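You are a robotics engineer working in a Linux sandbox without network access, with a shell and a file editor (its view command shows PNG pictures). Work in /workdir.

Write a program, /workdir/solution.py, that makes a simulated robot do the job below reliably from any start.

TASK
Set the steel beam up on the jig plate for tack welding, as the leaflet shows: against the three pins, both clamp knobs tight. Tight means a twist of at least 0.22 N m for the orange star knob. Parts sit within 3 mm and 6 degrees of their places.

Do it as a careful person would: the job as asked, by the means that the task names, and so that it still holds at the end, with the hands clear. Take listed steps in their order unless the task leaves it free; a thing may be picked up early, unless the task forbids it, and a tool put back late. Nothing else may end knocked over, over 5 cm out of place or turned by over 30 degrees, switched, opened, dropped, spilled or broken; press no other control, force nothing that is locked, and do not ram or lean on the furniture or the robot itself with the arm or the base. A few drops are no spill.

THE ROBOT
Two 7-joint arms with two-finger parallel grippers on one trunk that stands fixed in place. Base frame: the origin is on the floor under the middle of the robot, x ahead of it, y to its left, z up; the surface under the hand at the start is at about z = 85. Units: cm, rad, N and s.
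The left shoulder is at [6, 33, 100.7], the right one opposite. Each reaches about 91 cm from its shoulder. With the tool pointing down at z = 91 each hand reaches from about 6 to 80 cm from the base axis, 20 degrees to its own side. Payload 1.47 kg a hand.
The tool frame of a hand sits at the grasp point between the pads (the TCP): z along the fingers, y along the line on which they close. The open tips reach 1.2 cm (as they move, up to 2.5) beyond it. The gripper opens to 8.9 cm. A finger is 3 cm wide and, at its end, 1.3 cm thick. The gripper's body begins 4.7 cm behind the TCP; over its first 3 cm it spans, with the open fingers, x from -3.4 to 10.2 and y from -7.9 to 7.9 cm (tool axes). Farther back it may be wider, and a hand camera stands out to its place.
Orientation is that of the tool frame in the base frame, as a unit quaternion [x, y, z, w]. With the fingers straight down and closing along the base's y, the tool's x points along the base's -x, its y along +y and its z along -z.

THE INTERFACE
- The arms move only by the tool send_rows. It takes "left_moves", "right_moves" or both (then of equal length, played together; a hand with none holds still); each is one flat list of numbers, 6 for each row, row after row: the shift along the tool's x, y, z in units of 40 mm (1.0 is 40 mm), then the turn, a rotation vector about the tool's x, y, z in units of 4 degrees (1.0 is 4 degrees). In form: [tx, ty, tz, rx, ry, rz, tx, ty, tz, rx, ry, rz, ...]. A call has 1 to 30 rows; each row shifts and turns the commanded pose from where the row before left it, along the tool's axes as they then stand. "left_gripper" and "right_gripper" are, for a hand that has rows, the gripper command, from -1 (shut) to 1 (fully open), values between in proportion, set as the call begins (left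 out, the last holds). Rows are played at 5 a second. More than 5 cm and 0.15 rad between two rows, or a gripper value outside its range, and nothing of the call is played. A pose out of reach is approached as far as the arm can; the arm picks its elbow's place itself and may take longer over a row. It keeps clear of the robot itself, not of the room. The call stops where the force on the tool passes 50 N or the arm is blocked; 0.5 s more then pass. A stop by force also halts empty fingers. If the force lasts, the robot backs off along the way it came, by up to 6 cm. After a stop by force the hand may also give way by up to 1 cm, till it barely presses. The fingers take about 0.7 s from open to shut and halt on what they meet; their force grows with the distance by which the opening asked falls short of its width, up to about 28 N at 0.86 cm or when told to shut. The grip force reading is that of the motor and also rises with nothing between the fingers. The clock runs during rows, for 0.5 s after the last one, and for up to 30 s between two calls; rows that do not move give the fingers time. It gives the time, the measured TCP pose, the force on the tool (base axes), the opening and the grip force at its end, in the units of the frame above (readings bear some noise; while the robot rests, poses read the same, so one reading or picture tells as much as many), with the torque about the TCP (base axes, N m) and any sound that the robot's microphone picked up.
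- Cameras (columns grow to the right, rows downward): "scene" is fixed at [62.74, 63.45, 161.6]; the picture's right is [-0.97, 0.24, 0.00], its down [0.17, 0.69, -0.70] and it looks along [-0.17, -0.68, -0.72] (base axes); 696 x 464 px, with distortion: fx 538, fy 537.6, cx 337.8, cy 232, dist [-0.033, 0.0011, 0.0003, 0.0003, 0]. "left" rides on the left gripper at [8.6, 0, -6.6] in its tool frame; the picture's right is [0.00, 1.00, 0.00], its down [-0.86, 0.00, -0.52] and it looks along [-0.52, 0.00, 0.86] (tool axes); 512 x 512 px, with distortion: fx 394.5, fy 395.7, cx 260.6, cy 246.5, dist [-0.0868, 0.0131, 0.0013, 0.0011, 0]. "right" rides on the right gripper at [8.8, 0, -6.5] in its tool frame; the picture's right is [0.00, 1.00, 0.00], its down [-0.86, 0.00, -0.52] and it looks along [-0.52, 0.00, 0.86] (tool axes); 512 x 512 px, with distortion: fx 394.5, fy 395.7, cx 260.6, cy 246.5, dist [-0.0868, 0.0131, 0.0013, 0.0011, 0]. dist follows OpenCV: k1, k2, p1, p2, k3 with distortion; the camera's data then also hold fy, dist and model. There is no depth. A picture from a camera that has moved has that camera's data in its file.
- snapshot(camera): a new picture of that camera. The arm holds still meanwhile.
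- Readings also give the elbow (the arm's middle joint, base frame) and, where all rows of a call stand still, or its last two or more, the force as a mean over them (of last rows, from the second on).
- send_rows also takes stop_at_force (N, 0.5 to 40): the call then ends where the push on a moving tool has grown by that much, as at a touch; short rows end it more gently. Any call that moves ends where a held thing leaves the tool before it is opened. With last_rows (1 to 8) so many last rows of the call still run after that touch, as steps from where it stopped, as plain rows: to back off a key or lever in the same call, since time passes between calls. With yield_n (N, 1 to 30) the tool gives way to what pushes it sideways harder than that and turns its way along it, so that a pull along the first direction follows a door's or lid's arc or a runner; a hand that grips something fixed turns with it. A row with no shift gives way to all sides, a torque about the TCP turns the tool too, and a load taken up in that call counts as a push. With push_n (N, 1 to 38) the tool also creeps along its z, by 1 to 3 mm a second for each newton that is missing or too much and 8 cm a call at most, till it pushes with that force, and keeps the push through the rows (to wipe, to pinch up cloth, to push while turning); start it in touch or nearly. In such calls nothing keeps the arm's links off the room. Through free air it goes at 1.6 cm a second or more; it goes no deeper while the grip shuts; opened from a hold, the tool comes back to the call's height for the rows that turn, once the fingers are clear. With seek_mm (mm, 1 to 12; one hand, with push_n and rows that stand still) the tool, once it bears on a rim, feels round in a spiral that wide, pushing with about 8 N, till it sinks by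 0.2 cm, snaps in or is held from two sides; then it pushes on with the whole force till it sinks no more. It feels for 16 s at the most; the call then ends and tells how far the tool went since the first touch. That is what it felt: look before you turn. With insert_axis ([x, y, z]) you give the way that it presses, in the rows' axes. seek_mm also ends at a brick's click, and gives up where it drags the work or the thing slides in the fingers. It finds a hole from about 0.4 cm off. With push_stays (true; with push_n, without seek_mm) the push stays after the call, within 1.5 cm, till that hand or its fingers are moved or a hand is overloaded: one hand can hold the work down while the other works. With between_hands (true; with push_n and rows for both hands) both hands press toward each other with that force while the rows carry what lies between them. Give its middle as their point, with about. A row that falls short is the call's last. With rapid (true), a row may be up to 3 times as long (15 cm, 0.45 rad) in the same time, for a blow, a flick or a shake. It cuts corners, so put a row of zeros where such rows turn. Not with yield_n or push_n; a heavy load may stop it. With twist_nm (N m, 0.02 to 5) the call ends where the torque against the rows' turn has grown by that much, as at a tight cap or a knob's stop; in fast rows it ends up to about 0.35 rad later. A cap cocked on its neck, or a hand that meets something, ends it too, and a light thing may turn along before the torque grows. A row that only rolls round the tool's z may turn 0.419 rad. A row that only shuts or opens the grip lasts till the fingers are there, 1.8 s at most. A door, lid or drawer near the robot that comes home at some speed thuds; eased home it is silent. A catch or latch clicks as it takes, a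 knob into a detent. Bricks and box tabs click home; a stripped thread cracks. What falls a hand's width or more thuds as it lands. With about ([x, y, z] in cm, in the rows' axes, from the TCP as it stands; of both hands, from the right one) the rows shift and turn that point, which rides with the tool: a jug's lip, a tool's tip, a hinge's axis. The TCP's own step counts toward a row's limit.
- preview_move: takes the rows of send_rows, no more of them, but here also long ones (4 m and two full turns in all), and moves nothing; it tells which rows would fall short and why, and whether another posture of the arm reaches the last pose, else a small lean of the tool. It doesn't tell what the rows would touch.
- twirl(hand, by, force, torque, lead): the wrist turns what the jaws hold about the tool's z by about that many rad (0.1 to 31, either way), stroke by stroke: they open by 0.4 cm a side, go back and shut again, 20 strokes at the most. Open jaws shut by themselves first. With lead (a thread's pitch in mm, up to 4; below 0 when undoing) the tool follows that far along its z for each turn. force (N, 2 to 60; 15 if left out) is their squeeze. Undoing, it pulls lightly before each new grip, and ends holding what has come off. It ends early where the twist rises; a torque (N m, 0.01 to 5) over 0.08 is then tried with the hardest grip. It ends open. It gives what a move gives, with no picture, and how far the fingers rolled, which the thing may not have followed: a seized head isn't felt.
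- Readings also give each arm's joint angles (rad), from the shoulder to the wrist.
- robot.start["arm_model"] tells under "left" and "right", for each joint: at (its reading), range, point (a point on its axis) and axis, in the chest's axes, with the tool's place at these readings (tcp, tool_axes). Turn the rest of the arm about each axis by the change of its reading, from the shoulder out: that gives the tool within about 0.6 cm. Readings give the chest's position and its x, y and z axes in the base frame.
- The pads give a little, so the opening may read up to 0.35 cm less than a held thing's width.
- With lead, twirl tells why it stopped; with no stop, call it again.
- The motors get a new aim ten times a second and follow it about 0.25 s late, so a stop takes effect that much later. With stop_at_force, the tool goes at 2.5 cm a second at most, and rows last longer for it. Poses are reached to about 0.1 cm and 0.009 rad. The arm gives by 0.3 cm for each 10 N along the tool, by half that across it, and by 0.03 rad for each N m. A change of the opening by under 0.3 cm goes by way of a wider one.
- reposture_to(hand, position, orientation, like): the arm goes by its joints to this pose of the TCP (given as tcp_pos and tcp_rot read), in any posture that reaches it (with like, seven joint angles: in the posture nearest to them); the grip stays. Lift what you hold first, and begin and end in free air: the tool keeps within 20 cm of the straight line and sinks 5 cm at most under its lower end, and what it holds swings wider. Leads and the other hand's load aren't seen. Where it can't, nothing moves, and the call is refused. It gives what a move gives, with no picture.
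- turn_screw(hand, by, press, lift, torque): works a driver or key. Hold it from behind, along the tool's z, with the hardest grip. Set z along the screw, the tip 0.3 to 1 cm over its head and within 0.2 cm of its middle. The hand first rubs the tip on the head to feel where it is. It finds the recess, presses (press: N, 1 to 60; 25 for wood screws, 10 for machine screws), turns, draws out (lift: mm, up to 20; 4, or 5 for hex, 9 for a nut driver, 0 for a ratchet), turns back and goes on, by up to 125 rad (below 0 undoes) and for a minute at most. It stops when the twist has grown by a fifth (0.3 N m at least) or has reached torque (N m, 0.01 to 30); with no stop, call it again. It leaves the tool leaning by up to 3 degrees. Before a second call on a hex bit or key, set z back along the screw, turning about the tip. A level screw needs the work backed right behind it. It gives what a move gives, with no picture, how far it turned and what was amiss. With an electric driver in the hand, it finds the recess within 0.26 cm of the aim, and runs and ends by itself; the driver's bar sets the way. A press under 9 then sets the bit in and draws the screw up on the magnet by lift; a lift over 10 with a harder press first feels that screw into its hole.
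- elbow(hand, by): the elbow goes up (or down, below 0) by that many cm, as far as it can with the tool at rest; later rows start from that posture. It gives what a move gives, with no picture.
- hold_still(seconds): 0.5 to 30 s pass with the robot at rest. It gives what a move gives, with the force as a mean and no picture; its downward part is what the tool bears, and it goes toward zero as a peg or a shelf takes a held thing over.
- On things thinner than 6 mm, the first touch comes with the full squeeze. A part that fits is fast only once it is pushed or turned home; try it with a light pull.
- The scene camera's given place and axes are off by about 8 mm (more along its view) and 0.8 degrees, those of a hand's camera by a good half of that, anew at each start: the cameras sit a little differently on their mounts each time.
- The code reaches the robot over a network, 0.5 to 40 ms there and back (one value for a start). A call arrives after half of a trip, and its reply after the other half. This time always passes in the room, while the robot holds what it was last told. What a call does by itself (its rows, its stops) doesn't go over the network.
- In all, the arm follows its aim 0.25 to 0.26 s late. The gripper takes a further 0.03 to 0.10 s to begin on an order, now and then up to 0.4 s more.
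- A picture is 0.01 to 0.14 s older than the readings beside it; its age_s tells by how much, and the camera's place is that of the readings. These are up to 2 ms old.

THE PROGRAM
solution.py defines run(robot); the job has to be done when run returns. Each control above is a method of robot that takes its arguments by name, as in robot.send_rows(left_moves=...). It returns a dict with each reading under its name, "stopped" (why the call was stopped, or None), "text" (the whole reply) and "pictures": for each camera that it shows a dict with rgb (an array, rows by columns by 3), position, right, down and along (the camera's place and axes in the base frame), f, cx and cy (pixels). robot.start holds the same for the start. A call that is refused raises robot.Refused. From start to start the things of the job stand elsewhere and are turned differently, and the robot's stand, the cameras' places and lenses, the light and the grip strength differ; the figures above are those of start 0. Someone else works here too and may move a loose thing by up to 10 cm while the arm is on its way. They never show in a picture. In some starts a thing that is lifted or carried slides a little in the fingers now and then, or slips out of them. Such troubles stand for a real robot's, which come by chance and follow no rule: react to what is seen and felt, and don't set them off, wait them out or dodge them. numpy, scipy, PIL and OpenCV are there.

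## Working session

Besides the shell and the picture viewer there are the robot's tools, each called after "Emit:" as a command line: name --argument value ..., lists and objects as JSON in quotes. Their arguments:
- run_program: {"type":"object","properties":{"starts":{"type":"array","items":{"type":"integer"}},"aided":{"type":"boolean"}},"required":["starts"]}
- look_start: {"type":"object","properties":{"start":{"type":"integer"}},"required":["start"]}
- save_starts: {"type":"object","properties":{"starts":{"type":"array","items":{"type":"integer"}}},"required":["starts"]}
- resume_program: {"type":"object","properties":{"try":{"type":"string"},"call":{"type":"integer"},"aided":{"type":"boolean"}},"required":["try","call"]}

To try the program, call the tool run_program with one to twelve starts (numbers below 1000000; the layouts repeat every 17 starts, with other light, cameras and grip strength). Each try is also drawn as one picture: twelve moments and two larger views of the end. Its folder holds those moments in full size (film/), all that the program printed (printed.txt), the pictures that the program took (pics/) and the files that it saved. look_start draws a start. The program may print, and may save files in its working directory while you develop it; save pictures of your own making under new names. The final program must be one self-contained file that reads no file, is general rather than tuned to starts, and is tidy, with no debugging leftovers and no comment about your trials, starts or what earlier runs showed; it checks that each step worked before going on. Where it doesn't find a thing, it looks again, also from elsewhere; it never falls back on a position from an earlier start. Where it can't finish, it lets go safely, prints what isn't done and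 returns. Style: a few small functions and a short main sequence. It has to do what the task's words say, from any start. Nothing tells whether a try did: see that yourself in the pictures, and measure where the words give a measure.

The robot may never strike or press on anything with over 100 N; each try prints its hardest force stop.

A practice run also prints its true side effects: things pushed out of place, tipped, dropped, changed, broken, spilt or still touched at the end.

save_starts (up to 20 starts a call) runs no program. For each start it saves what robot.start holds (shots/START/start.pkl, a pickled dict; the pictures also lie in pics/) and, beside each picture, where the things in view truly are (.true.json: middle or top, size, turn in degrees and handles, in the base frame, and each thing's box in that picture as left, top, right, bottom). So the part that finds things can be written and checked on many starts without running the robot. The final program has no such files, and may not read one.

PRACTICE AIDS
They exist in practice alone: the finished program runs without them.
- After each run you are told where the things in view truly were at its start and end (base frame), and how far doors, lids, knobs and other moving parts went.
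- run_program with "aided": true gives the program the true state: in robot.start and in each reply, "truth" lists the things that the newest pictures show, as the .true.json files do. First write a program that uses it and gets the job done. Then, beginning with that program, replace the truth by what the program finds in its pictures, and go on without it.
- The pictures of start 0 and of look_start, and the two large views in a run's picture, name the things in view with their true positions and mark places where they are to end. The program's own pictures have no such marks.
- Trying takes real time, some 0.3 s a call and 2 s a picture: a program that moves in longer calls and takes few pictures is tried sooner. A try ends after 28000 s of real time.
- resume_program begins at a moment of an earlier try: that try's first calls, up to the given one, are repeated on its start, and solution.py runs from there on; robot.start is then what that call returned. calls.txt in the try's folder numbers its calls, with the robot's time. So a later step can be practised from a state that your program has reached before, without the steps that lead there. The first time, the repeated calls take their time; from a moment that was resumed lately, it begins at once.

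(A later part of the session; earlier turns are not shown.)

```bash
cd /workdir/dev; cat src/c_* src/d_*
```

```text
# ---------------------------------------------------------------- seeing

class View:
    """One picture: where it was taken from, its colour gradients, and the fingers that show in it."""

    def __init__(self, picture, mount=None, tool=None, opening=0.0):
        axes = np.array([picture["right"], picture["down"], picture["along"]], float).T
        self.stated = shift(*picture["position"])
        self.stated[:3, :3] = Rotation.from_matrix(axes).as_matrix()
        self.mount = np.eye(4) if mount is None else mount
        self.focus = np.array([picture["f"], picture.get("fy", picture["f"])])
        self.middle = np.array([picture["cx"], picture["cy"]])
        self.dist = picture.get("dist", np.zeros(5))
        self.colour = cv2.GaussianBlur(np.asarray(picture["rgb"], np.float32), (0, 0), 0.8)
        self.size = np.array(self.colour.shape[1::-1])
        self.slopes = [cv2.Sobel(self.colour, cv2.CV_32F, 1 - i, i, scale=1 / 8) for i in (0, 1)]
        gx, gy = self.slopes
        power = (gx * gx + gy * gy).sum(2)
        self.faint = float(np.clip(2.5 * np.sqrt(np.percentile(power, 40)), 3.0, 7.0))
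        doubled = np.dstack([(gx * gx - gy * gy).sum(2), 2 * (gx * gy).sum(2)])
        self.edges = doubled / (power + (2 * self.faint) ** 2)[..., None]
        self.tool = tool  #dbg
        self.finger_corners = [] if tool is None else [carry(tool, b) for b in finger_blocks(opening)]
        self.fingers = np.reshape([faces(b) - [0, 0, 0, 0.12] for b in self.finger_corners], (-1, 12, 4))

    @property
    def camera(self):
        return self.stated @ self.mount

    def project(self, points, camera=None):
        local = carry(inv(self.camera if camera is None else camera), points)
        x, y = np.moveaxis((local[..., :2] / local[..., 2:].clip(0.1)).clip(-1.3, 1.3), -1, 0)
        k1, k2, p1, p2, k3 = self.dist
        r2 = x * x + y * y
        bend = 1 + r2 * (k1 + r2 * (k2 + r2 * k3))
        u = x * bend + 2 * p1 * x * y + p2 * (r2 + 2 * x * x)
        v = y * bend + p1 * (r2 + 2 * y * y) + 2 * p2 * x * y
        return np.stack([u, v], -1) * self.focus + self.middle

    def shows(self, points, solids=()):
        pixels = self.project(points)
        seen = ((pixels > 4) & (pixels < self.size - 5)).all(-1)
        blockers = np.concatenate([self.fingers, *solids])
        if seen.any() and len(blockers):
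            seen[seen] = ~hidden(points[seen], self.camera[:3, 3], blockers)
        return seen

    def trace(self, thing, others):
        """The thing's visible edge points (in its own frame), their pixels and their normals in the picture."""
        points, tangents = thing.shape.outline(carry(inv(thing.pose), self.camera[:3, 3]))
        solids = [thing.solids] + [t.solids for t in others if t is not thing]
        seen = self.shows(carry(thing.pose, points), solids)
        points, tangents = points[seen], tangents[seen]
        pixels = self.project(carry(thing.pose, points))
        along = unit(self.project(carry(thing.pose, points + 0.02 * tangents)) - pixels)
        return points, pixels, along[:, ::-1] * [1, -1]

    def strange_edges(self, known, blur):
        """The edges that no known thing accounts for, spread out, and where the fingers leave the view free."""
        strange, free = np.ones(self.size[::-1], np.float32), np.ones(self.size[::-1], np.float32)
        for thing in known:
            for pixel in self.trace(thing, known)[1]:
                cv2.circle(strange, np.rint(pixel).astype(int).tolist(), 3, 0, -1)
        for block in self.finger_corners:
            outline = cv2.convexHull(self.project(block).astype(np.int32))
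            cv2.polylines(cv2.fillConvexPoly(free, outline, 0), [outline], True, 0, 9)
        spread = cv2.GaussianBlur(self.edges * (strange * free)[..., None], (0, 0), blur)
        spread /= np.hypot(norm(spread, axis=2), 0.6 / (1 + blur))[..., None]
        return np.dstack([spread, free])

    def nearest_edges(self, pixels, normals, reach):
        """How far along each normal the likeliest edge lies, and how clear it is (0 to 1)."""
        steps = np.arange(-reach - 0.5, reach + 0.6, 0.25)
        spots = pixels[:, None] + normals[:, None] * steps[:, None]
        gx, gy = (sample(g, spots, cv2.INTER_CUBIC) for g in self.slopes)
        nx, ny = normals.T[:, :, None, None]
        across, along = norm(gx * nx + gy * ny, axis=2), norm(gx * ny - gy * nx, axis=2)
        peak = (across >= np.roll(across, 1, 1)) & (across >= np.roll(across, -1, 1)) & (across > 1.7 * along)
        peak[:, [0, -1]] = False
        clear = peak * across ** 2 / (across ** 2 + self.faint ** 2)
        best = (clear * across ** 0.3 * np.exp(-0.5 * (steps / reach) ** 2)).argmax(1)
        return steps[best], clear[np.arange(len(best)), best]

    def edge_score(self, outlines, normals):
        """How well each of many outlines, all with the same normals, lies on the edges of the picture."""
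        nx, ny = normals.T
        return (sample(self.edges, outlines) * np.c_[nx * nx - ny * ny, 2 * nx * ny]).sum((1, 2)) / (len(normals) + 6)

    def best_offset(self, pixels, normals, reach):
        """The shift in the picture that lays an outline best on the edges there."""
        offsets = grid(*[np.arange(-reach, reach + 1, 1.5)] * 2)
        return offsets[np.argmax(self.edge_score(pixels + offsets[:, None], normals) - 0.02 * norm(offsets, axis=1) / reach)]


def sample(image, pixels, method=cv2.INTER_LINEAR):
    return cv2.remap(image, np.asarray(pixels, np.float32), None, method)


RESTING = np.array([1, 1, 0, 0, 0, 0.2])
LOOSE = np.array([1, 1, 0.5, 0.2, 0.2, 0.2])
LEANING = np.array([0.08, 0.08, 0, 0.04, 0.005, 0.01])
MOUNT = np.array([0.5, 0.5, 0.5, 0.01, 0.01, 0.01])
FIXED = np.zeros(6)


def align(things, views, others, spread, frame=None, mount_spread=FIXED, capture=0, reaches=(4, 3, 2, 2)):
    """Moves things, as one body, and perhaps the camera's mount till their edges lie on those in the views.

    spread says how far the body may be off, along and about the axes of frame (level, if none is given).
    """
    frame = shift(*things[0].centre) if frame is None else frame
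    poses, mount = [t.pose for t in things], views[0].mount.copy()
    scale = np.r_[spread, mount_spread]
    if len(things) == 1 and not things[0].shape.folds and abs(frame[:3, 2] @ poses[0][:3, 2]) > 0.9:
        scale[5] = 0
    free = np.flatnonzero(scale)

    def settle(x):
        step = np.zeros(12)
        step[free] = x * scale[free]
        for thing, pose in zip(things, poses):
            thing.pose = frame @ twist(step[:6]) @ inv(frame) @ pose
        if mount_spread.any():
            views[0].mount[:] = mount @ twist(step[6:])

    def misfit(x):
        settle(x)
        return np.concatenate([((v.project(carry(t.pose, points)) - found) * normals).sum(1)
                               for v, t, points, found, normals, _ in matches])

    x = np.zeros(len(free))
    for number, reach in enumerate(reaches):
        matches = match_edges(things, views, others, reach, capture if number == 0 else 0)
        if not matches:
            break
        clear = np.concatenate([m[-1] for m in matches])
        first = misfit(x)
        slopes = np.array([misfit(x + 1e-3 * e) - first for e in np.eye(len(x))]).T / 1e-3
        change, weight = np.zeros(len(x)), 0.3 * clear
        for width in (2.0, 1.0, 0.5, 0.3, 0.3):
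            normal = slopes.T * weight
            change = -np.linalg.solve(normal @ slopes + np.eye(len(x)), normal @ first + x)
            weight = 0.3 * clear / (1 + ((first + slopes @ change) / (width * reach)) ** 2)
        x = x + change
        settle(x)


def match_edges(things, views, others, reach, capture):
    """For each thing in each view: edge points, where they were found, their normals and how clear they are."""
    matches = []
    for view in views:
        traces = [(t, *view.trace(t, others)) for t in things]
        traces = [t for t in traces if len(t[1]) >= 8]
        offset = np.zeros(2)
        if capture and traces:
            offset = view.best_offset(*(np.vstack([t[i] for t in traces]) for i in (2, 3)), capture)
        for thing, points, pixels, normals in traces:
            distance, clear = view.nearest_edges(pixels + offset, normals, reach)
            matches.append((view, thing, points, pixels + offset + normals * distance[:, None], normals, clear))
    return matches


def agreement(things, views, others):
    """The share of the things' visible edges that the views show where they should be."""
    clear = [m[-1] for m in match_edges(things, views, others, 1.0, 0)]
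    return float(np.concatenate(clear).sum() / (sum(map(len, clear)) + 6)) if clear else 0.0


class EdgeField:
    """How clearly some views show an edge at each point of a box over the bench, for any direction of that edge."""

    def __init__(self, views, centre, half, heights, cell, known=(), relief=None):
        steps = np.arange(-half, half, cell)
        self.cell, self.corner = cell, np.array([centre[0] - half, centre[1] - half, heights[0]])
        self.size, self.sights, self.layers = np.array([len(steps), len(steps), len(heights)]), [], {}
        points = np.stack(np.meshgrid(heights, centre[1] + steps, centre[0] + steps, indexing="ij")[::-1], -1)
        points, seen = points.reshape(-1, len(steps), 3), 0
        for view in views:
            local = carry(inv(view.camera), points).astype(np.float32)
            blur = 0.45 * cell * view.focus[0] / norm(view.camera[:3, 3] - centre)
            cosine, sine, free = cv2.split(sample(view.strange_edges(known, blur), view.project(points)))
            self.sights.append((view.camera[:3, :3], *cv2.split(local[..., :2] / local[..., 2:].clip(1)), cosine, sine))
            seen = seen + free
        self.scale = 100 / (0.5 + np.maximum(seen, 0.6 * len(views)))
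        if relief:
            self.scale *= relief.depths(points) < 0

    def along(self, way):
        """The clearness in per cent of edges that run along a vector of whole numbers; below 0 where edges cross it."""
        way = max(tuple(way), tuple(-w for w in way))
        if way not in self.layers:
            total = 0
            for axes, x, y, cosine, sine in self.sights:
                tx, ty, tz = (unit(np.array(way)) @ axes).tolist()
                u, v = tx - x * tz, ty - y * tz
                total = total + (cosine * (v * v - u * u) - 2 * sine * u * v) / (u * u + v * v + 0.1)
            self.layers[way] = (total * self.scale).astype(np.int16).reshape(self.size[::-1])
        return self.layers[way]

    def best_place(self, points, tangents):
        """The shift that lays edge points best on the edges in the box, with its score."""
        cells = np.rint(points / self.cell).astype(int)
        low = cells.min(0)
        nx, ny, nz = (self.size - (cells.max(0) - low)).tolist()
        if min(nx, ny, nz) < 1:
            return 0.0, self.corner
        total = np.zeros((nz, ny, nx), np.int16)
        for (x, y, z), way in zip((cells - low).tolist(), np.rint(3 * tangents).astype(int).tolist()):
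            total += self.along(way)[z:z + nz, y:y + ny, x:x + nx]
        at = np.unravel_index(total.argmax(), total.shape)
        return total[at] / (100 * (len(points) + 10)), self.corner + self.cell * (at[::-1] - low)

    def search(self, shape, tilts=(np.eye(4),), count=1):
        """The likeliest poses, with their scores, of a shape that is tilted in one of some ways and turned any way."""
        found, distinct = [], []
        for tilt in tilts:
            points, tangents = seen_from_above(shape, tilt)
            span = 360 / (shape.folds or 360) if abs(tilt[2, 2]) > 0.999 else 360
            for yaw in np.arange(0, span, min(90 * self.cell / shape.radius, 12)):
                spin = turn(z=yaw)
                score, place = self.best_place(carry(spin, points), carry(spin, tangents))
                found.append((score, shift(*place) @ spin @ tilt))
        for score, pose in sorted(found, key=lambda f: -f[0]):
            if all(mismatch(shape, pose, other) > 1 for _, other in distinct):
                distinct.append((score, pose))
            if len(distinct) == count:
                break
        return distinct


def seen_from_above(shape, tilt):
    """Some of the edge points of a tilted shape that show from all round above it."""
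    points, tangents = shape.outline(100 * tilt[2, :3])
    eyes = carry(inv(tilt), circle(40, 100, sides=4))
    kept = np.flatnonzero(sum(hidden(points, eye, shape.solids) for eye in eyes) <= 1)
    kept = kept[::1 + len(kept) // (90 if shape.radius < 12 else 250)]
    return carry(tilt, points[kept]), carry(tilt, tangents[kept])


@functools.cache
def all_tilts(shape):
    """Enough tilts of a shape to come near to any way in which it can lie."""
    n = np.arange(1500)
    z, a = 1 - (2 * n + 1) / len(n), 2.39996 * n
    ups = np.vstack([np.eye(3)[::-1], -np.eye(3), np.c_[np.sqrt(1 - z * z)[:, None] * np.c_[np.cos(a), np.sin(a)], z]])
    corners, tilts, known = shape.corners - shape.centre, [], np.full((1, len(shape.corners)), np.inf)
    for up in ups:
        if np.ptp(corners @ up) < 8 and abs(known - corners @ up).max(1).min() > min(0.9, 0.25 * shape.radius):
            known = np.vstack([known] + [corners @ (up @ s[:3, :3]) for s in shape.symmetries])
            tilts.append(turn(*unit(np.cross(up, UP) + [1e-6, 0, 0]) * angle(up, UP)))
    return tilts
# ---------------------------------------------------------------- the arms

DOWN = turn(x=180)
HAND, CRANK, STRETCH = 24.68, 7.6, 64.87
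CAMERA_SLANT = np.radians(31)
CAMERA_AT = np.array([8.7, 0, -6.55])


def raised(pose, height):
    return shift(z=height) @ pose


def moved(pose, offset):
    return shift(*offset) @ pose


def eased(count):
    """Shares of a way, for about that many rows at full speed, that start and end gently."""
    pace = np.r_[0.45, np.ones(max(int(np.ceil(count - 0.9)), 0)), 0.45]
    return np.cumsum(pace) / pace.sum()


def rows_through(start, poses):
    """The rows that take the tool from a pose through some others."""
    rows = []
    for before, pose in zip([start, *poses], poses):
        step = inv(before) @ pose
        count = int(max(norm(step[:3, 3]) / 4.9, norm(rotvec(step)) / 0.148)) + 1
        part = twist([0, 0, 0, *rotvec(step) / count])[:3, :3]
        rows += [np.r_[step[:3, 3] @ np.linalg.matrix_power(part, i) / 4, rotvec(step) / np.radians(4)] / count
                 for i in range(count)]
    return rows


@dataclass
class Hold:
    """The width between the pads and the pose of the tool in the part's frame."""
    width: float
    tool: np.ndarray
    cost: float = 0.0
    final: bool = False  # whether the part can be set into the jig like this
    rough: bool = False  # whether the part may have turned between the pads

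    @property
    def room(self):
        """How far over other things the part is carried."""
        return 4.0 if self.rough else 1.2


class Arm:
    """One arm with its gripper, its camera and what it holds."""

    def __init__(self, robot, side):
        self.robot, self.side = robot, side
        self.shoulder = np.add(robot.start["chest position"], robot.start["arm_model"][side]["point"][0])
        self.outward = np.sign(self.shoulder[1])
        self.mount = np.eye(4)
        self.load = self.hold = None
        self.read(robot.start)

    def read(self, reply):
        self.pose = shift(*reply[self.side + "_tcp_pos"])
        self.pose[:3, :3] = Rotation.from_quat(reply[self.side + "_tcp_rot"]).as_matrix()
        self.opening = reply[self.side + "_gripper_width"]
        self.joints = np.array(reply[self.side + "_joint angles"])
        self.force, self.torque = np.array(reply[self.side + "_force"]), np.array(reply[self.side + "_wrist_torque"])
        if self.load:
            self.load.pose = self.pose @ inv(self.hold.tool)
        return reply

    @property
    def hand(self):
        return Thing(hand_shape(round(self.opening, 1)), self.pose)

    def spare_reach(self, tool):
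        """How much farther the arm could stretch at this pose (or at each of many)."""
        axis = tool[..., :3, 2]
        wrist = tool[..., :3, 3] - HAND * axis - self.shoulder
        return STRETCH - np.hypot((wrist * axis).sum(-1), norm(np.cross(wrist, axis), axis=-1) - CRANK)

    @property
    def easy_roll(self):
        return np.clip(self.roll(self.pose), 60, 300)

    def bearing(self, position):
        back = self.shoulder - position
        return np.degrees(np.arctan2(back[..., 1], back[..., 0]))

    def roll(self, tool):
        """The hand's turn about its axis. The wrist cannot pass 0, where the camera is toward the shoulder."""
        x = tool[..., :2, 0] + tool[..., :2, 2] * tool[..., 2:3, 0] / (1.0001 - tool[..., 2:3, 2])
        return (np.degrees(np.arctan2(x[..., 1], x[..., 0])) - self.bearing(tool[..., :3, 3])) % 360

    def split(self, tool):
        """A pose as position, lean and roll."""
        lean = unit(np.cross(-UP, tool[:3, 2])) * angle(-UP, tool[:3, 2])
        return np.r_[tool[:3, 3], lean[:2], self.roll(tool)]

    def join(self, q):
        return shift(*q[:3]) @ turn(*q[3:5]) @ turn(z=q[5] + self.bearing(q[:3])) @ DOWN

    def within_reach(self, tool, pivot=None):
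        """The pose, leaning outward as far as the arm needs."""
        if pivot is None:
            pivot = (tool @ inv(self.hold.tool))[:3, 3] if self.load else carry(tool, 2 * UP)
        lean = about(pivot, turn(*0.5 * unit(np.cross(pivot - self.shoulder, UP))))
        for _ in range(90):
            if self.spare_reach(tool) > 0.4:
                break
            tool = lean @ tool
        return tool

    def viewpoint(self, target, distance, roll):
        """The pose from which the camera looks at a point."""
        tool = self.join(np.r_[target, 0, 0, roll])
        aimed_at = CAMERA_AT + distance * np.array([-np.sin(CAMERA_SLANT), 0, np.cos(CAMERA_SLANT)])
        return self.within_reach(tool @ shift(*-aimed_at), target)

    def way(self, start, goal, step):
        """Poses from one to another, a row apart."""
        a, b = self.split(start), self.split(goal)
        swing = norm([*(b - a)[3:5], b[5] + self.bearing(b[:3]) - a[5] - self.bearing(a[:3])
                      - 360 * round((self.bearing(b[:3]) - self.bearing(a[:3])) / 360)])
        return [self.join(a + (b - a) * s) for s in eased(max(norm(b[:3] - a[:3]) / step, swing / 7.5))]

    def play(self, poses, opening=None, **options):
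        """Moves through the poses; tells why it stopped, if it did."""
        rows = rows_through(self.pose, poses)
        if opening is not None:
            options[self.side + "_gripper"] = float(np.clip(opening / 4.45 - 1, -1, 1))
        for first in range(0, len(rows), 30):
            options[self.side + "_moves"] = np.ravel(rows[first:first + 30]).tolist()
            stopped = self.read(self.robot.send_rows(**options))["stopped"]
            if self.load and self.opening < self.hold.width - 0.45:
                self.hold = Hold(round(self.opening, 1), self.hold.tool, rough=True)
                raise Trouble(f"the {self.load.shape.name} slipped from the fingers")
            if stopped:
                return stopped
        return None

    def go(self, goal, step, **options):
        """Moves straight to a pose, by so much per row, leaning on the way if it must."""
        return self.play([self.within_reach(p) for p in self.way(self.pose, goal, step)], **options)

    def slide(self, offset, step=2.0, **options):
        """Shifts the tool by so much per row."""
        count = max(1, int(np.ceil(norm(offset) / step)))
        return self.play([moved(self.pose, offset * (i + 1) / count) for i in range(count)], **options)

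    def face_forward(self):
        """Takes the posture in which the elbow leans toward the hand; the hand comes back to its pose."""
        toward = np.radians(self.bearing(self.pose[:3, 3]) % 360 - 180)
        like = [-self.outward * toward, 0.2, 0, 1.6, 0, 1.4, self.joints[6]]
        self.read(self.robot.reposture_to(hand=self.side, position=self.pose[:3, 3].tolist(), like=list(map(float, like)),
                                          orientation=Rotation.from_matrix(self.pose[:3, :3]).as_quat().tolist()))

    def set_opening(self, opening):
        self.play([self.pose], opening)

    def look(self):
        picture = self.robot.snapshot(camera=self.side)["pictures"][self.side]
        return View(picture, self.mount, self.pose, self.opening)
```

```bash
cd /workdir/dev; cat src/e_*
```

```text
# ---------------------------------------------------------------- what stands where on the bench

HOLDERS = {
    PIN: [shift(x, -11.5) for x in (-13, -7.4, -1.8)],
    POST: [shift(x, -6) for x in (-13, -7.4)],
    WIDE: [shift(-6, 10.5, 0.9)],
    WEB: [shift(-6, 3.7, -1)],
    NARROW: [shift(-6, -1.2, 0.9)],
    GUSSET: [shift(x, 10, -1.6) for x in (7.5, 12.5)],
    STRAP: [shift(x, -0.5, 1.4) for x in (7.5, 12.5)],
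    KNOB: [shift(x, -11.2) for x in (5.4, 12.2)],
}
BENCH_HEIGHT = 85
GONE, LIKELY, SURE, CERTAIN = 0.27, 0.41, 0.47, 0.54  # shares of a thing's edges that the pictures show


@dataclass(eq=False)
class Step:
    """A kind of part and its place in the plate's frame."""
    shape: Shape
    place: np.ndarray


BEAM = shift(-10 + 1.23 + HALF_BEAM, 7.5 - 1.23 - 2.8)
STEPS = ([Step(PIN, shift(*at)) for at in PIN_HOLES]
         + [Step(WIDE, BEAM), Step(WEB, BEAM @ shift(z=0.6))]
         + [Step(GUSSET, BEAM @ shift(x, 0, 0.6)) for x in (-NOTCH, NOTCH)]
         + [Step(POST, shift(*at)) for at in POST_HOLES]
         + [Step(STRAP, shift(*at, 2.0)) for at in STUDS]
         + [Step(KNOB, shift(*at, 3.0)) for at in STUDS]
         + [Step(NARROW, BEAM @ shift(z=5.1))])
ON_BEAM = (WEB, GUSSET, NARROW)


class Bench:
    """The two arms and all that they know of the things before them."""

    def __init__(self, robot):
        self.robot = robot
        self.arms = self.left, self.right = Arm(robot, "left"), Arm(robot, "right")
        self.plate = self.board = self.at_work = None
        self.parts, self.scenery, self.last_seen = [], [], []
        self.dice, self.failures, self.pulls = np.random.default_rng(0), 0, 0

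    @property
    def things(self):
        return [t for t in (self.plate, self.board, *self.parts) if t]

    def fitted(self, *shapes):
        return [p for p in self.parts if p.step and p.shape in shapes]

    def loose(self):
        return [p for p in self.parts if not p.step]

    def missing(self):
        return [s for s, holders in HOLDERS.items() if sum(p.shape is s for p in self.parts) < len(holders)]

    def forget(self, part):
        self.parts.remove(part)
        self.last_seen.append(part.centre)

    def to_do(self):
        return [step for step in STEPS if all(part.step is not step for part in self.parts)]

    def seat(self, step):
        """Where the part of a step belongs, as the jig now stands."""
        seat = (self.fitted(WIDE)[0].pose @ inv(BEAM) if step.shape in ON_BEAM else self.plate.pose) @ step.place
        if step.shape is NARROW:
            seat[:2, 3] = carry(self.fitted(WEB)[0].pose, 4.7 * UP)[:2]
        return seat

    def relief(self, spared=None, more=()):
        return Relief(t for t in (*self.things, *self.scenery, *more) if t is not spared)

    def score(self, things, views):
        return agreement(things, views, self.things)

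    def cross(self, arm, goal, opening=None):
        """Moves the hand toward a pose, over the things in the way."""
        relief = self.relief(arm.load, [other.hand for other in self.arms if other is not arm])
        cloud = np.vstack([arm.hand.shape.cloud, hand_shape(round(opening or arm.opening, 1)).cloud]
                          + ([carry(inv(arm.hold.tool), arm.load.shape.cloud)] if arm.load else []))
        step, room = (2.0, arm.hold.room) if arm.load else (4.0, 1.2)
        poses = [arm.pose] + arm.way(arm.pose, goal, step)
        for _ in range(2):
            lift = np.array([relief.depths(carry(p, cloud), 1.2).max() + room for p in poses]).clip(0)
            apart = abs(np.subtract.outer(*[np.arange(len(poses))] * 2))
            lift = (lift - 0.6 * step * (apart - 1).clip(0)).max(1)
            poses = [arm.within_reach(raised(p, z)) for p, z in zip(poses, lift)]
        goal = arm.within_reach(goal)
        ends = [arm.way(a, b, step) if norm(a - b) > 0.3 else [b] for a, b in ((arm.pose, poses[0]), (poses[-1], goal))]
        note('travel', len(poses), max(p[2, 3] for p in poses))  #dbg
        if arm.play([arm.within_reach(p) for p in ends[0] + poses[1:] + ends[1]], opening):
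            raise Trouble(f"the {arm.side} hand met something on its way")

    def travel(self, arm, goal, opening=None):
        """Takes the hand to a pose, by way of a better posture if the shoulder winds toward its end."""
        self.cross(arm, goal, opening)
        if abs(arm.joints[0]) > 2.2:
            near = arm.shoulder + 47 * unit((goal[:3, 3] - arm.shoulder) * [1, 1, 0]) + 13 * UP
            self.cross(arm, arm.join(np.r_[near, 0, 0, arm.easy_roll]))
            with contextlib.suppress(self.robot.Refused):
                arm.face_forward()
            self.cross(arm, goal)
        if norm((arm.pose - arm.within_reach(goal))[:3, 3]) > 1.5:
            raise Trouble(f"the {arm.side} hand did not get where it was going")

    def park(self, arm):
        """Draws a hand back, high over its own side of the bench."""
        self.travel(arm, arm.join(np.r_[arm.shoulder + [20, 14 * arm.outward, 14], 0, 0, arm.easy_roll]))

    def views_of(self, target, distance, rolls=None):
        """Pictures of a point from the left hand, one for each roll, the nearest roll first."""
        arm, views = self.left, []
        for roll in sorted(rolls or [arm.easy_roll], reverse=bool(arm.easy_roll > 180)):
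            tool = arm.viewpoint(target, distance, roll)
            lift = self.relief().depths(carry(tool, hand_shape(8.9).cloud), 1.2).max() + 1.5
            self.travel(arm, raised(tool, max(lift, 0)), 8.9)
            views.append(arm.look())
        return views


def sighting(bench, shape, view, centre, half):
    """The likeliest pose of the plate or the board in a square of the bench, with its score."""
    known = [bench.plate] if shape is BOARD else []
    field = EdgeField([view], centre, half, [centre[2]], max(0.25, half / 160), known, Relief(known))
    return field.search(shape)[0]


def sightings(bench, shape, level):
    """Where a big thing seems to be in the first pictures, the likeliest first; then in new views."""
    ahead, pictures = np.array([60, 5, level]), bench.robot.start["pictures"].values()
    for _, pose in sorted((sighting(bench, shape, View(p), ahead, 56) for p in pictures), key=lambda found: -found[0]):
        yield pose
    for x, y in ((60, 20), (50, -10), (55, 40)):
        yield sighting(bench, shape, bench.views_of(np.array([x, y, level]), 45)[0], ahead, 56)[1]


def find_big(bench, shape, level, distance):
    """Finds the plate or the board, and gives it with close views of it from three sides."""
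    for pose in sightings(bench, shape, level):
        if not 25 < norm(pose[:2, 3] - bench.left.shoulder[:2]) < 85:
            continue
        first, *others = (80, 180, 280)[::1 if bench.left.roll(bench.left.pose) < 200 else -1]
        close = bench.views_of(pose[:3, 3], distance, [first])
        thing = Thing(shape, sighting(bench, shape, close[0], pose[:3, 3], 34)[1])
        align([thing], close, [], np.array([1, 1, 0.5, 0.02, 0.02, 0.1]), reaches=(6, 4, 3, 2))
        note('find_big', shape.name, thing.pose[:3, 3], heading(thing.pose), agreement([thing], close, []))  #dbg
        if agreement([thing], close, []) > SURE:
            thing.pose = shift(*thing.pose[:2, 3], level) @ turn(z=heading(thing.pose))
            return thing, close + bench.views_of(thing.pose[:3, 3], distance, others)
    raise Trouble(f"the {shape.name} is not to be seen")


def calibrate(bench, views):
    """Fits the plate's place and the way the camera sits on the hand to views of the plate's rings."""
    for capture in (24, 8, 0):
        align([bench.plate], views, bench.things, RESTING, mount_spread=MOUNT, capture=capture)
    note('calibrate', bench.plate.pose[:3, 3], heading(bench.plate.pose), views[0].mount[:3, 3], 100 * rotvec(views[0].mount), [bench.score([bench.plate], [v]) for v in views])  #dbg
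    if min(bench.score([bench.plate], [view]) for view in views) < 0.6:
        raise Trouble("the views of the jig plate do not agree")


def feel_plate(bench):
    """Touches the plate's face, to know its height."""
    arm = bench.left
    spots = carry(bench.plate.pose, [(0, -5, 0), (0, 0, 0), (0, 5, 0), (-7.5, 5, 0), (7.5, 5, 0)])
    spot = min(spots, key=lambda p: norm(p - arm.shoulder))
    tool = arm.within_reach(arm.join(np.r_[spot + 5 * UP, 0, 0, arm.easy_roll]))
    bench.travel(arm, raised(tool, 3), 0)
    arm.go(raised(tool, -0.5), 2)
    touched = arm.slide(-4 * UP, 0.25, stop_at_force=3)
    height = arm.hand.corners[:, 2].min()
    note('feel', height, arm.force, arm.split(arm.pose))  #dbg
    arm.slide(5 * UP)
    if not touched or abs(height - bench.plate.pose[2, 3]) > 1.5:
        raise Trouble("the jig plate is not to be felt")
    bench.plate.pose[2, 3] = height


def line_beside(board, field, distances, span):
    """The nearest long straight edge on the bench that runs along the board, as its y in the board's frame."""
    layer = field.along(np.rint(3 * board[:3, 0]).astype(int).tolist())[0].astype(np.float32)
    places = carry(board, grid(span, distances, [0]))[:, :2].reshape(len(span), -1, 2)
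    score = sample(layer, (places - field.corner[:2]) / field.cell).mean(0)
    note('line', distances[score.argmax()], score.max(), distances[np.argmax(score > 0.6 * score.max())])  #dbg
    return distances[np.argmax(score > 0.6 * score.max())] if score.max() > 12 else distances[0]


def find_scenery(bench, views):
    """The bench top up to its near edge, and the leaflet, which leans back behind the board."""
    board = raised(bench.board.pose, -BOARD_THICKNESS)
    if board[:2, 1] @ board[:2, 3] < 0:
        board = board @ turn(z=180)
    field = EdgeField(views, (bench.board.centre + bench.plate.centre) / 2, 45, [board[2, 3]], 0.2)
    beside = np.linspace(0, carry(inv(board), bench.plate.centre)[0], 60)
    near = line_beside(board, field, -np.arange(17, 35, 0.1), beside)
    far = line_beside(board, field, np.arange(16, 30, 0.1), beside)
    top = grid((-70, 70), (near, 60), (-4, 0))
    leaflet = np.vstack([rectangle((-50, 50), (far + 0.4 * z, far + 20), z) for z in (0, 28)])
    bench.scenery = [Thing(slab_shape("bench top", top), board), Thing(slab_shape("leaflet", leaflet), board)]


def in_holders(bench, board, views):
    """The parts that seem to sit in the holders of a board at this pose, with their scores."""
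    found, others = [], [bench.plate, Thing(BOARD, board)]
    for shape, holder in ((shape, holder) for shape in bench.missing() for holder in HOLDERS[shape]):
        part = Thing(shape, board @ holder)
        align([part], views, others, RESTING)
        found.append((agreement([part], views, others), part))
    return found


def is_new(bench, part):
    return all(gap(part, p) > -0.3 and norm(part.centre - p.centre) > 1 for p in bench.parts)


def adopt_from_holders(bench, views):
    for score, part in in_holders(bench, bench.board.pose, views):
        if score > SURE and part.shape in bench.missing() and is_new(bench, part):
            note('found', part.shape.name, carry(inv(bench.board.pose), part.pose[:3, 3]), heading(inv(bench.board.pose) @ part.pose), score)  #dbg
            bench.parts.append(part)


def can_lie_so(bench, part):
    """Whether a part bears on something, and is no deeper in anything than a hole could take it."""
    others = [t for t in (*bench.things, bench.scenery[0]) if t is not part]
    depths = -depth_outside(part.cloud, np.concatenate([t.solids for t in others]))
    shank = -min(carry(HOLDERS[part.shape][0], part.shape.corners)[:, 2].min(), 0)
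    return -0.6 < depths.max() < 0.45 + shank and np.mean(depths > 0.3) < 0.42


def candidates(bench, shape, views, centre, half):
    """Where a part, lying or standing, fits the unexplained edges round a point; the likeliest first."""
    known = bench.things + [Thing(WHOLE_PLATE, bench.plate.pose), Thing(WHOLE_BOARD, bench.board.pose)]
    cell, level = 0.3 if shape.radius < 4 else 0.4, bench.board.pose[2, 3] - BOARD_THICKNESS
    field = EdgeField(views, centre, half + shape.radius, level + np.arange(0.1, 11, cell), cell, known, bench.relief())
    found = []
    for _, pose in field.search(shape, all_tilts(shape), 30):
        part = Thing(shape, pose)
        align([part], views, bench.things, LOOSE, reaches=(6, 4, 3, 2, 2))
        if can_lie_so(bench, part):
            found.append((bench.score([part], views), part))
    note('candidates', shape.name, [(s, p.centre) for s, p in sorted(found, key=lambda f: -f[0])[:2]])  #dbg
    return sorted(found, key=lambda f: -f[0])


def resting_poses(bench, part):
    """The poses near a part's fitted one in which it would stand upright or lie flat."""
    shape, relief, poses = part.shape, bench.relief(part), []
    for rest in (UPRIGHT, DOWN, *HANDLING[shape].rests):
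        pose = max(part.pose @ shape.symmetries, key=lambda p: p[2, :3] @ rest[2, :3])
        up = pose[:3, :3] @ rest[2, :3]
        if angle(up, UP) < 12:
            pose = about(part.centre, turn(*unit(np.cross(up, UP)) * angle(up, UP))) @ pose
            cloud = carry(pose, shape.cloud)
            sunk = min(relief.depths(cloud[cloud[:, 2] < cloud[:, 2].min() + 0.05]), key=abs)
            poses.append(raised(pose, sunk * (abs(sunk) < 0.5)))
    return poses


def examine(bench, part):
    """Fits a loose part's pose to views from three sides, at rest if that fits nearly as well; tells how well it fits."""
    views = bench.views_of(part.centre, 17 + part.shape.radius, (100, 180, 260))
    for capture in (12, 0):
        align([part], views, bench.things, LOOSE, capture=capture)
    fits = [(bench.score([part], views), 0.06, part.pose)]
    for part.pose in resting_poses(bench, part):
        align([part], views, bench.things, RESTING)
        fits.append((bench.score([part], views), 0, part.pose))
    score, _, part.pose = max(fits, key=lambda fit: fit[0] - fit[1])
    note('examine', part.shape.name, part.centre, 'tilt', angle(part.pose[:3, 2], UP), [f[0] for f in fits], can_lie_so(bench, part))  #dbg
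    show(views[-1], bench.things)  #dbg
    return score * can_lie_so(bench, part)


def adopt_from_anywhere(bench, views, centre, half):
    """Examines the likeliest places of the missing parts round a point; gives those left in doubt, with their scores."""
    doubtful = []
    for shape in bench.missing():
        examined = []
        for score, part in candidates(bench, shape, views, centre, half):
            if score < LIKELY or shape not in bench.missing() or len(examined) == 4:
                break
            if is_new(bench, part) and all(mismatch(shape, part.pose, pose) > 1 for pose in examined):
                examined.append(part.pose)
                bench.parts.append(part)
                if (score := examine(bench, part)) < (SURE if shape is KNOB else CERTAIN):
                    doubtful.append((score, bench.parts.pop()))
    return doubtful


def search_bench(bench, shapes):
    """Looks for missing parts where they were last seen and, for some shapes, square by square.

    After each round it takes the likeliest of those left in doubt.
    """
    top, doubtful, near = bench.scenery[0].pose, [], (bench.last_seen or [bench.board.centre])[0]
    places = [carry(top, carry(inv(top), place).clip((-38, -14, 1), (12, 14, 1))) for place in bench.last_seen]
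    squares = sorted(carry(top, grid((-38, -16, 6), (-9, 9), [1])), key=lambda c: norm(c - near))
    bench.last_seen = []
    for centres, wanted, sides, least in ((places, HOLDERS, 4, SURE), (squares, shapes, 4, LIKELY), (squares, shapes, 5, LIKELY)):
        for centre in centres:
            if set(wanted) & set(bench.missing()):
                views = bench.views_of(centre, 30, np.linspace(60, 300, sides).tolist())
                doubtful += adopt_from_anywhere(bench, views, centre, 16)
        for score, part in sorted(doubtful, key=lambda found: -found[0]):
            if score > least and part.shape in set(wanted) & set(bench.missing()) and is_new(bench, part):
                bench.parts.append(part)
    if lacking := set(shapes) & set(bench.missing()):
        raise Trouble("not to be seen: " + ", ".join(sorted(shape.name for shape in lacking)))


def survey(bench):
    """Finds the plate, the board and the parts."""
    bench.plate, bench.board, bench.parts, bench.left.mount[:] = None, None, [], np.eye(4)
    bench.park(bench.right)
    bench.plate, of_plate = find_big(bench, PLATE, BENCH_HEIGHT + PLATE_THICKNESS, 27)
    calibrate(bench, of_plate)
    feel_plate(bench)
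    of_plate += bench.views_of(bench.plate.pose[:3, 3], 42)
    calibrate(bench, of_plate)
    bench.board, of_board = find_big(bench, BOARD, bench.plate.pose[2, 3] - PLATE_THICKNESS + BOARD_THICKNESS, 37)
    align([bench.board], of_board, [], RESTING, capture=6)
    bench.board.pose = max(bench.board.pose @ BOARD.symmetries,
                           key=lambda pose: sum(score for score, _ in in_holders(bench, pose, of_board)))
    find_scenery(bench, of_plate + of_board)
    adopt_from_holders(bench, of_board)
    adopt_from_anywhere(bench, of_board, bench.board.centre, 20)
    bench.last_seen = [carry(bench.scenery[0].pose, (-24, 8, 0))]
    search_bench(bench, HOLDERS)


def follow(bench, group, views, spread, capture):
    """Fits the place of things that go together to some views, unless that fits badly; tells whether it fits."""
    before = [thing.pose for thing in group]
    align(group, views, bench.things, spread, capture=capture)
    score = bench.score(group, views)
    note('follow', group[0].shape.name, group[0].pose[:3, 3] - before[0][:3, 3], heading(inv(before[0]) @ group[0].pose), score)  #dbg
    if score < SURE:
        for thing, pose in zip(group, before):
            thing.pose = pose
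    return score >= SURE


def relocate(bench, base, riders, distance):
    """Finds the plate or the board anew, with the parts on it, and gives the views of it."""
    start, offsets = base.pose, [inv(base.pose) @ rider.pose for rider in riders]
    for farther in (0, 12):
        views = bench.views_of(start[:3, 3], distance + farther, (110, 250))
        field = EdgeField(views, start[:3, 3], 34, [start[2, 3]], 0.25)
        for _, pose in [(1, start)] + field.search(base.shape, count=6):
            base.pose = min(pose @ BOARD.symmetries, key=lambda p: angle(p[:3, 0], start[:3, 0]))
            align([base], views, [], RESTING, reaches=(6, 4, 3, 2, 2))
            for rider, offset in zip(riders, offsets):
                rider.pose = base.pose @ offset
            note('relocate', base.shape.name, base.pose[:3, 3], heading(base.pose), bench.score([base], views))  #dbg
            if bench.score([base], views) > 0.6:
                return views
    for thing, offset in zip([base, *riders], [np.eye(4), *offsets]):
        thing.pose = start @ offset
    raise Trouble(f"the {base.shape.name} is not to be seen")


def forget_gone(bench, parts, views):
    """Forgets those of some parts that ought to show in the views and do not."""
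    for part in parts:
        shown = [v for v in views if part.step or len(v.trace(part, bench.things)[0]) > 0.15 * len(part.shape.points)]
        note('verify', part.shape.name, len(shown), bench.score([part], shown)) if not part.step else 0  #dbg
        if len(shown) > 1 and bench.score([part], shown) < GONE:
            bench.forget(part)


def relocate_jig(bench):
    """Finds the plate and the beam on it anew, and forgets the parts that are gone from their places."""
    views = relocate(bench, bench.plate, bench.fitted(*HOLDERS), 27)
    beam = bench.fitted(WIDE, *ON_BEAM)
    if beam and not follow(bench, beam, views, RESTING, 0 if bench.fitted(KNOB) else 24):
        follow(bench, bench.fitted(WIDE), views, RESTING, 24)
    for part in bench.fitted(WEB, GUSSET):
        align([part], views, bench.things, LEANING, frame=part.pose)
    note('jig', [(part.shape.name[-4:], bench.score([part], views)) for part in bench.fitted(*HOLDERS)], [(inv(bench.fitted(WIDE)[0].pose) @ w.pose @ shift(z=4.7))[:3, 3] for w in bench.fitted(WEB)])  #dbg
    forget_gone(bench, bench.loose() + (bench.fitted(NARROW) if bench.fitted(KNOB) else bench.fitted(*HOLDERS)), views)


def relocate_board(bench):
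    """Finds the board anew, and sees which parts are on it and in its holders."""
    riders = [p for p in bench.loose() if abs(carry(inv(bench.board.pose), p.centre)[:2]).max() < 16]
    views = relocate(bench, bench.board, riders, 37)
    forget_gone(bench, bench.loose(), views)
    adopt_from_holders(bench, views)
```

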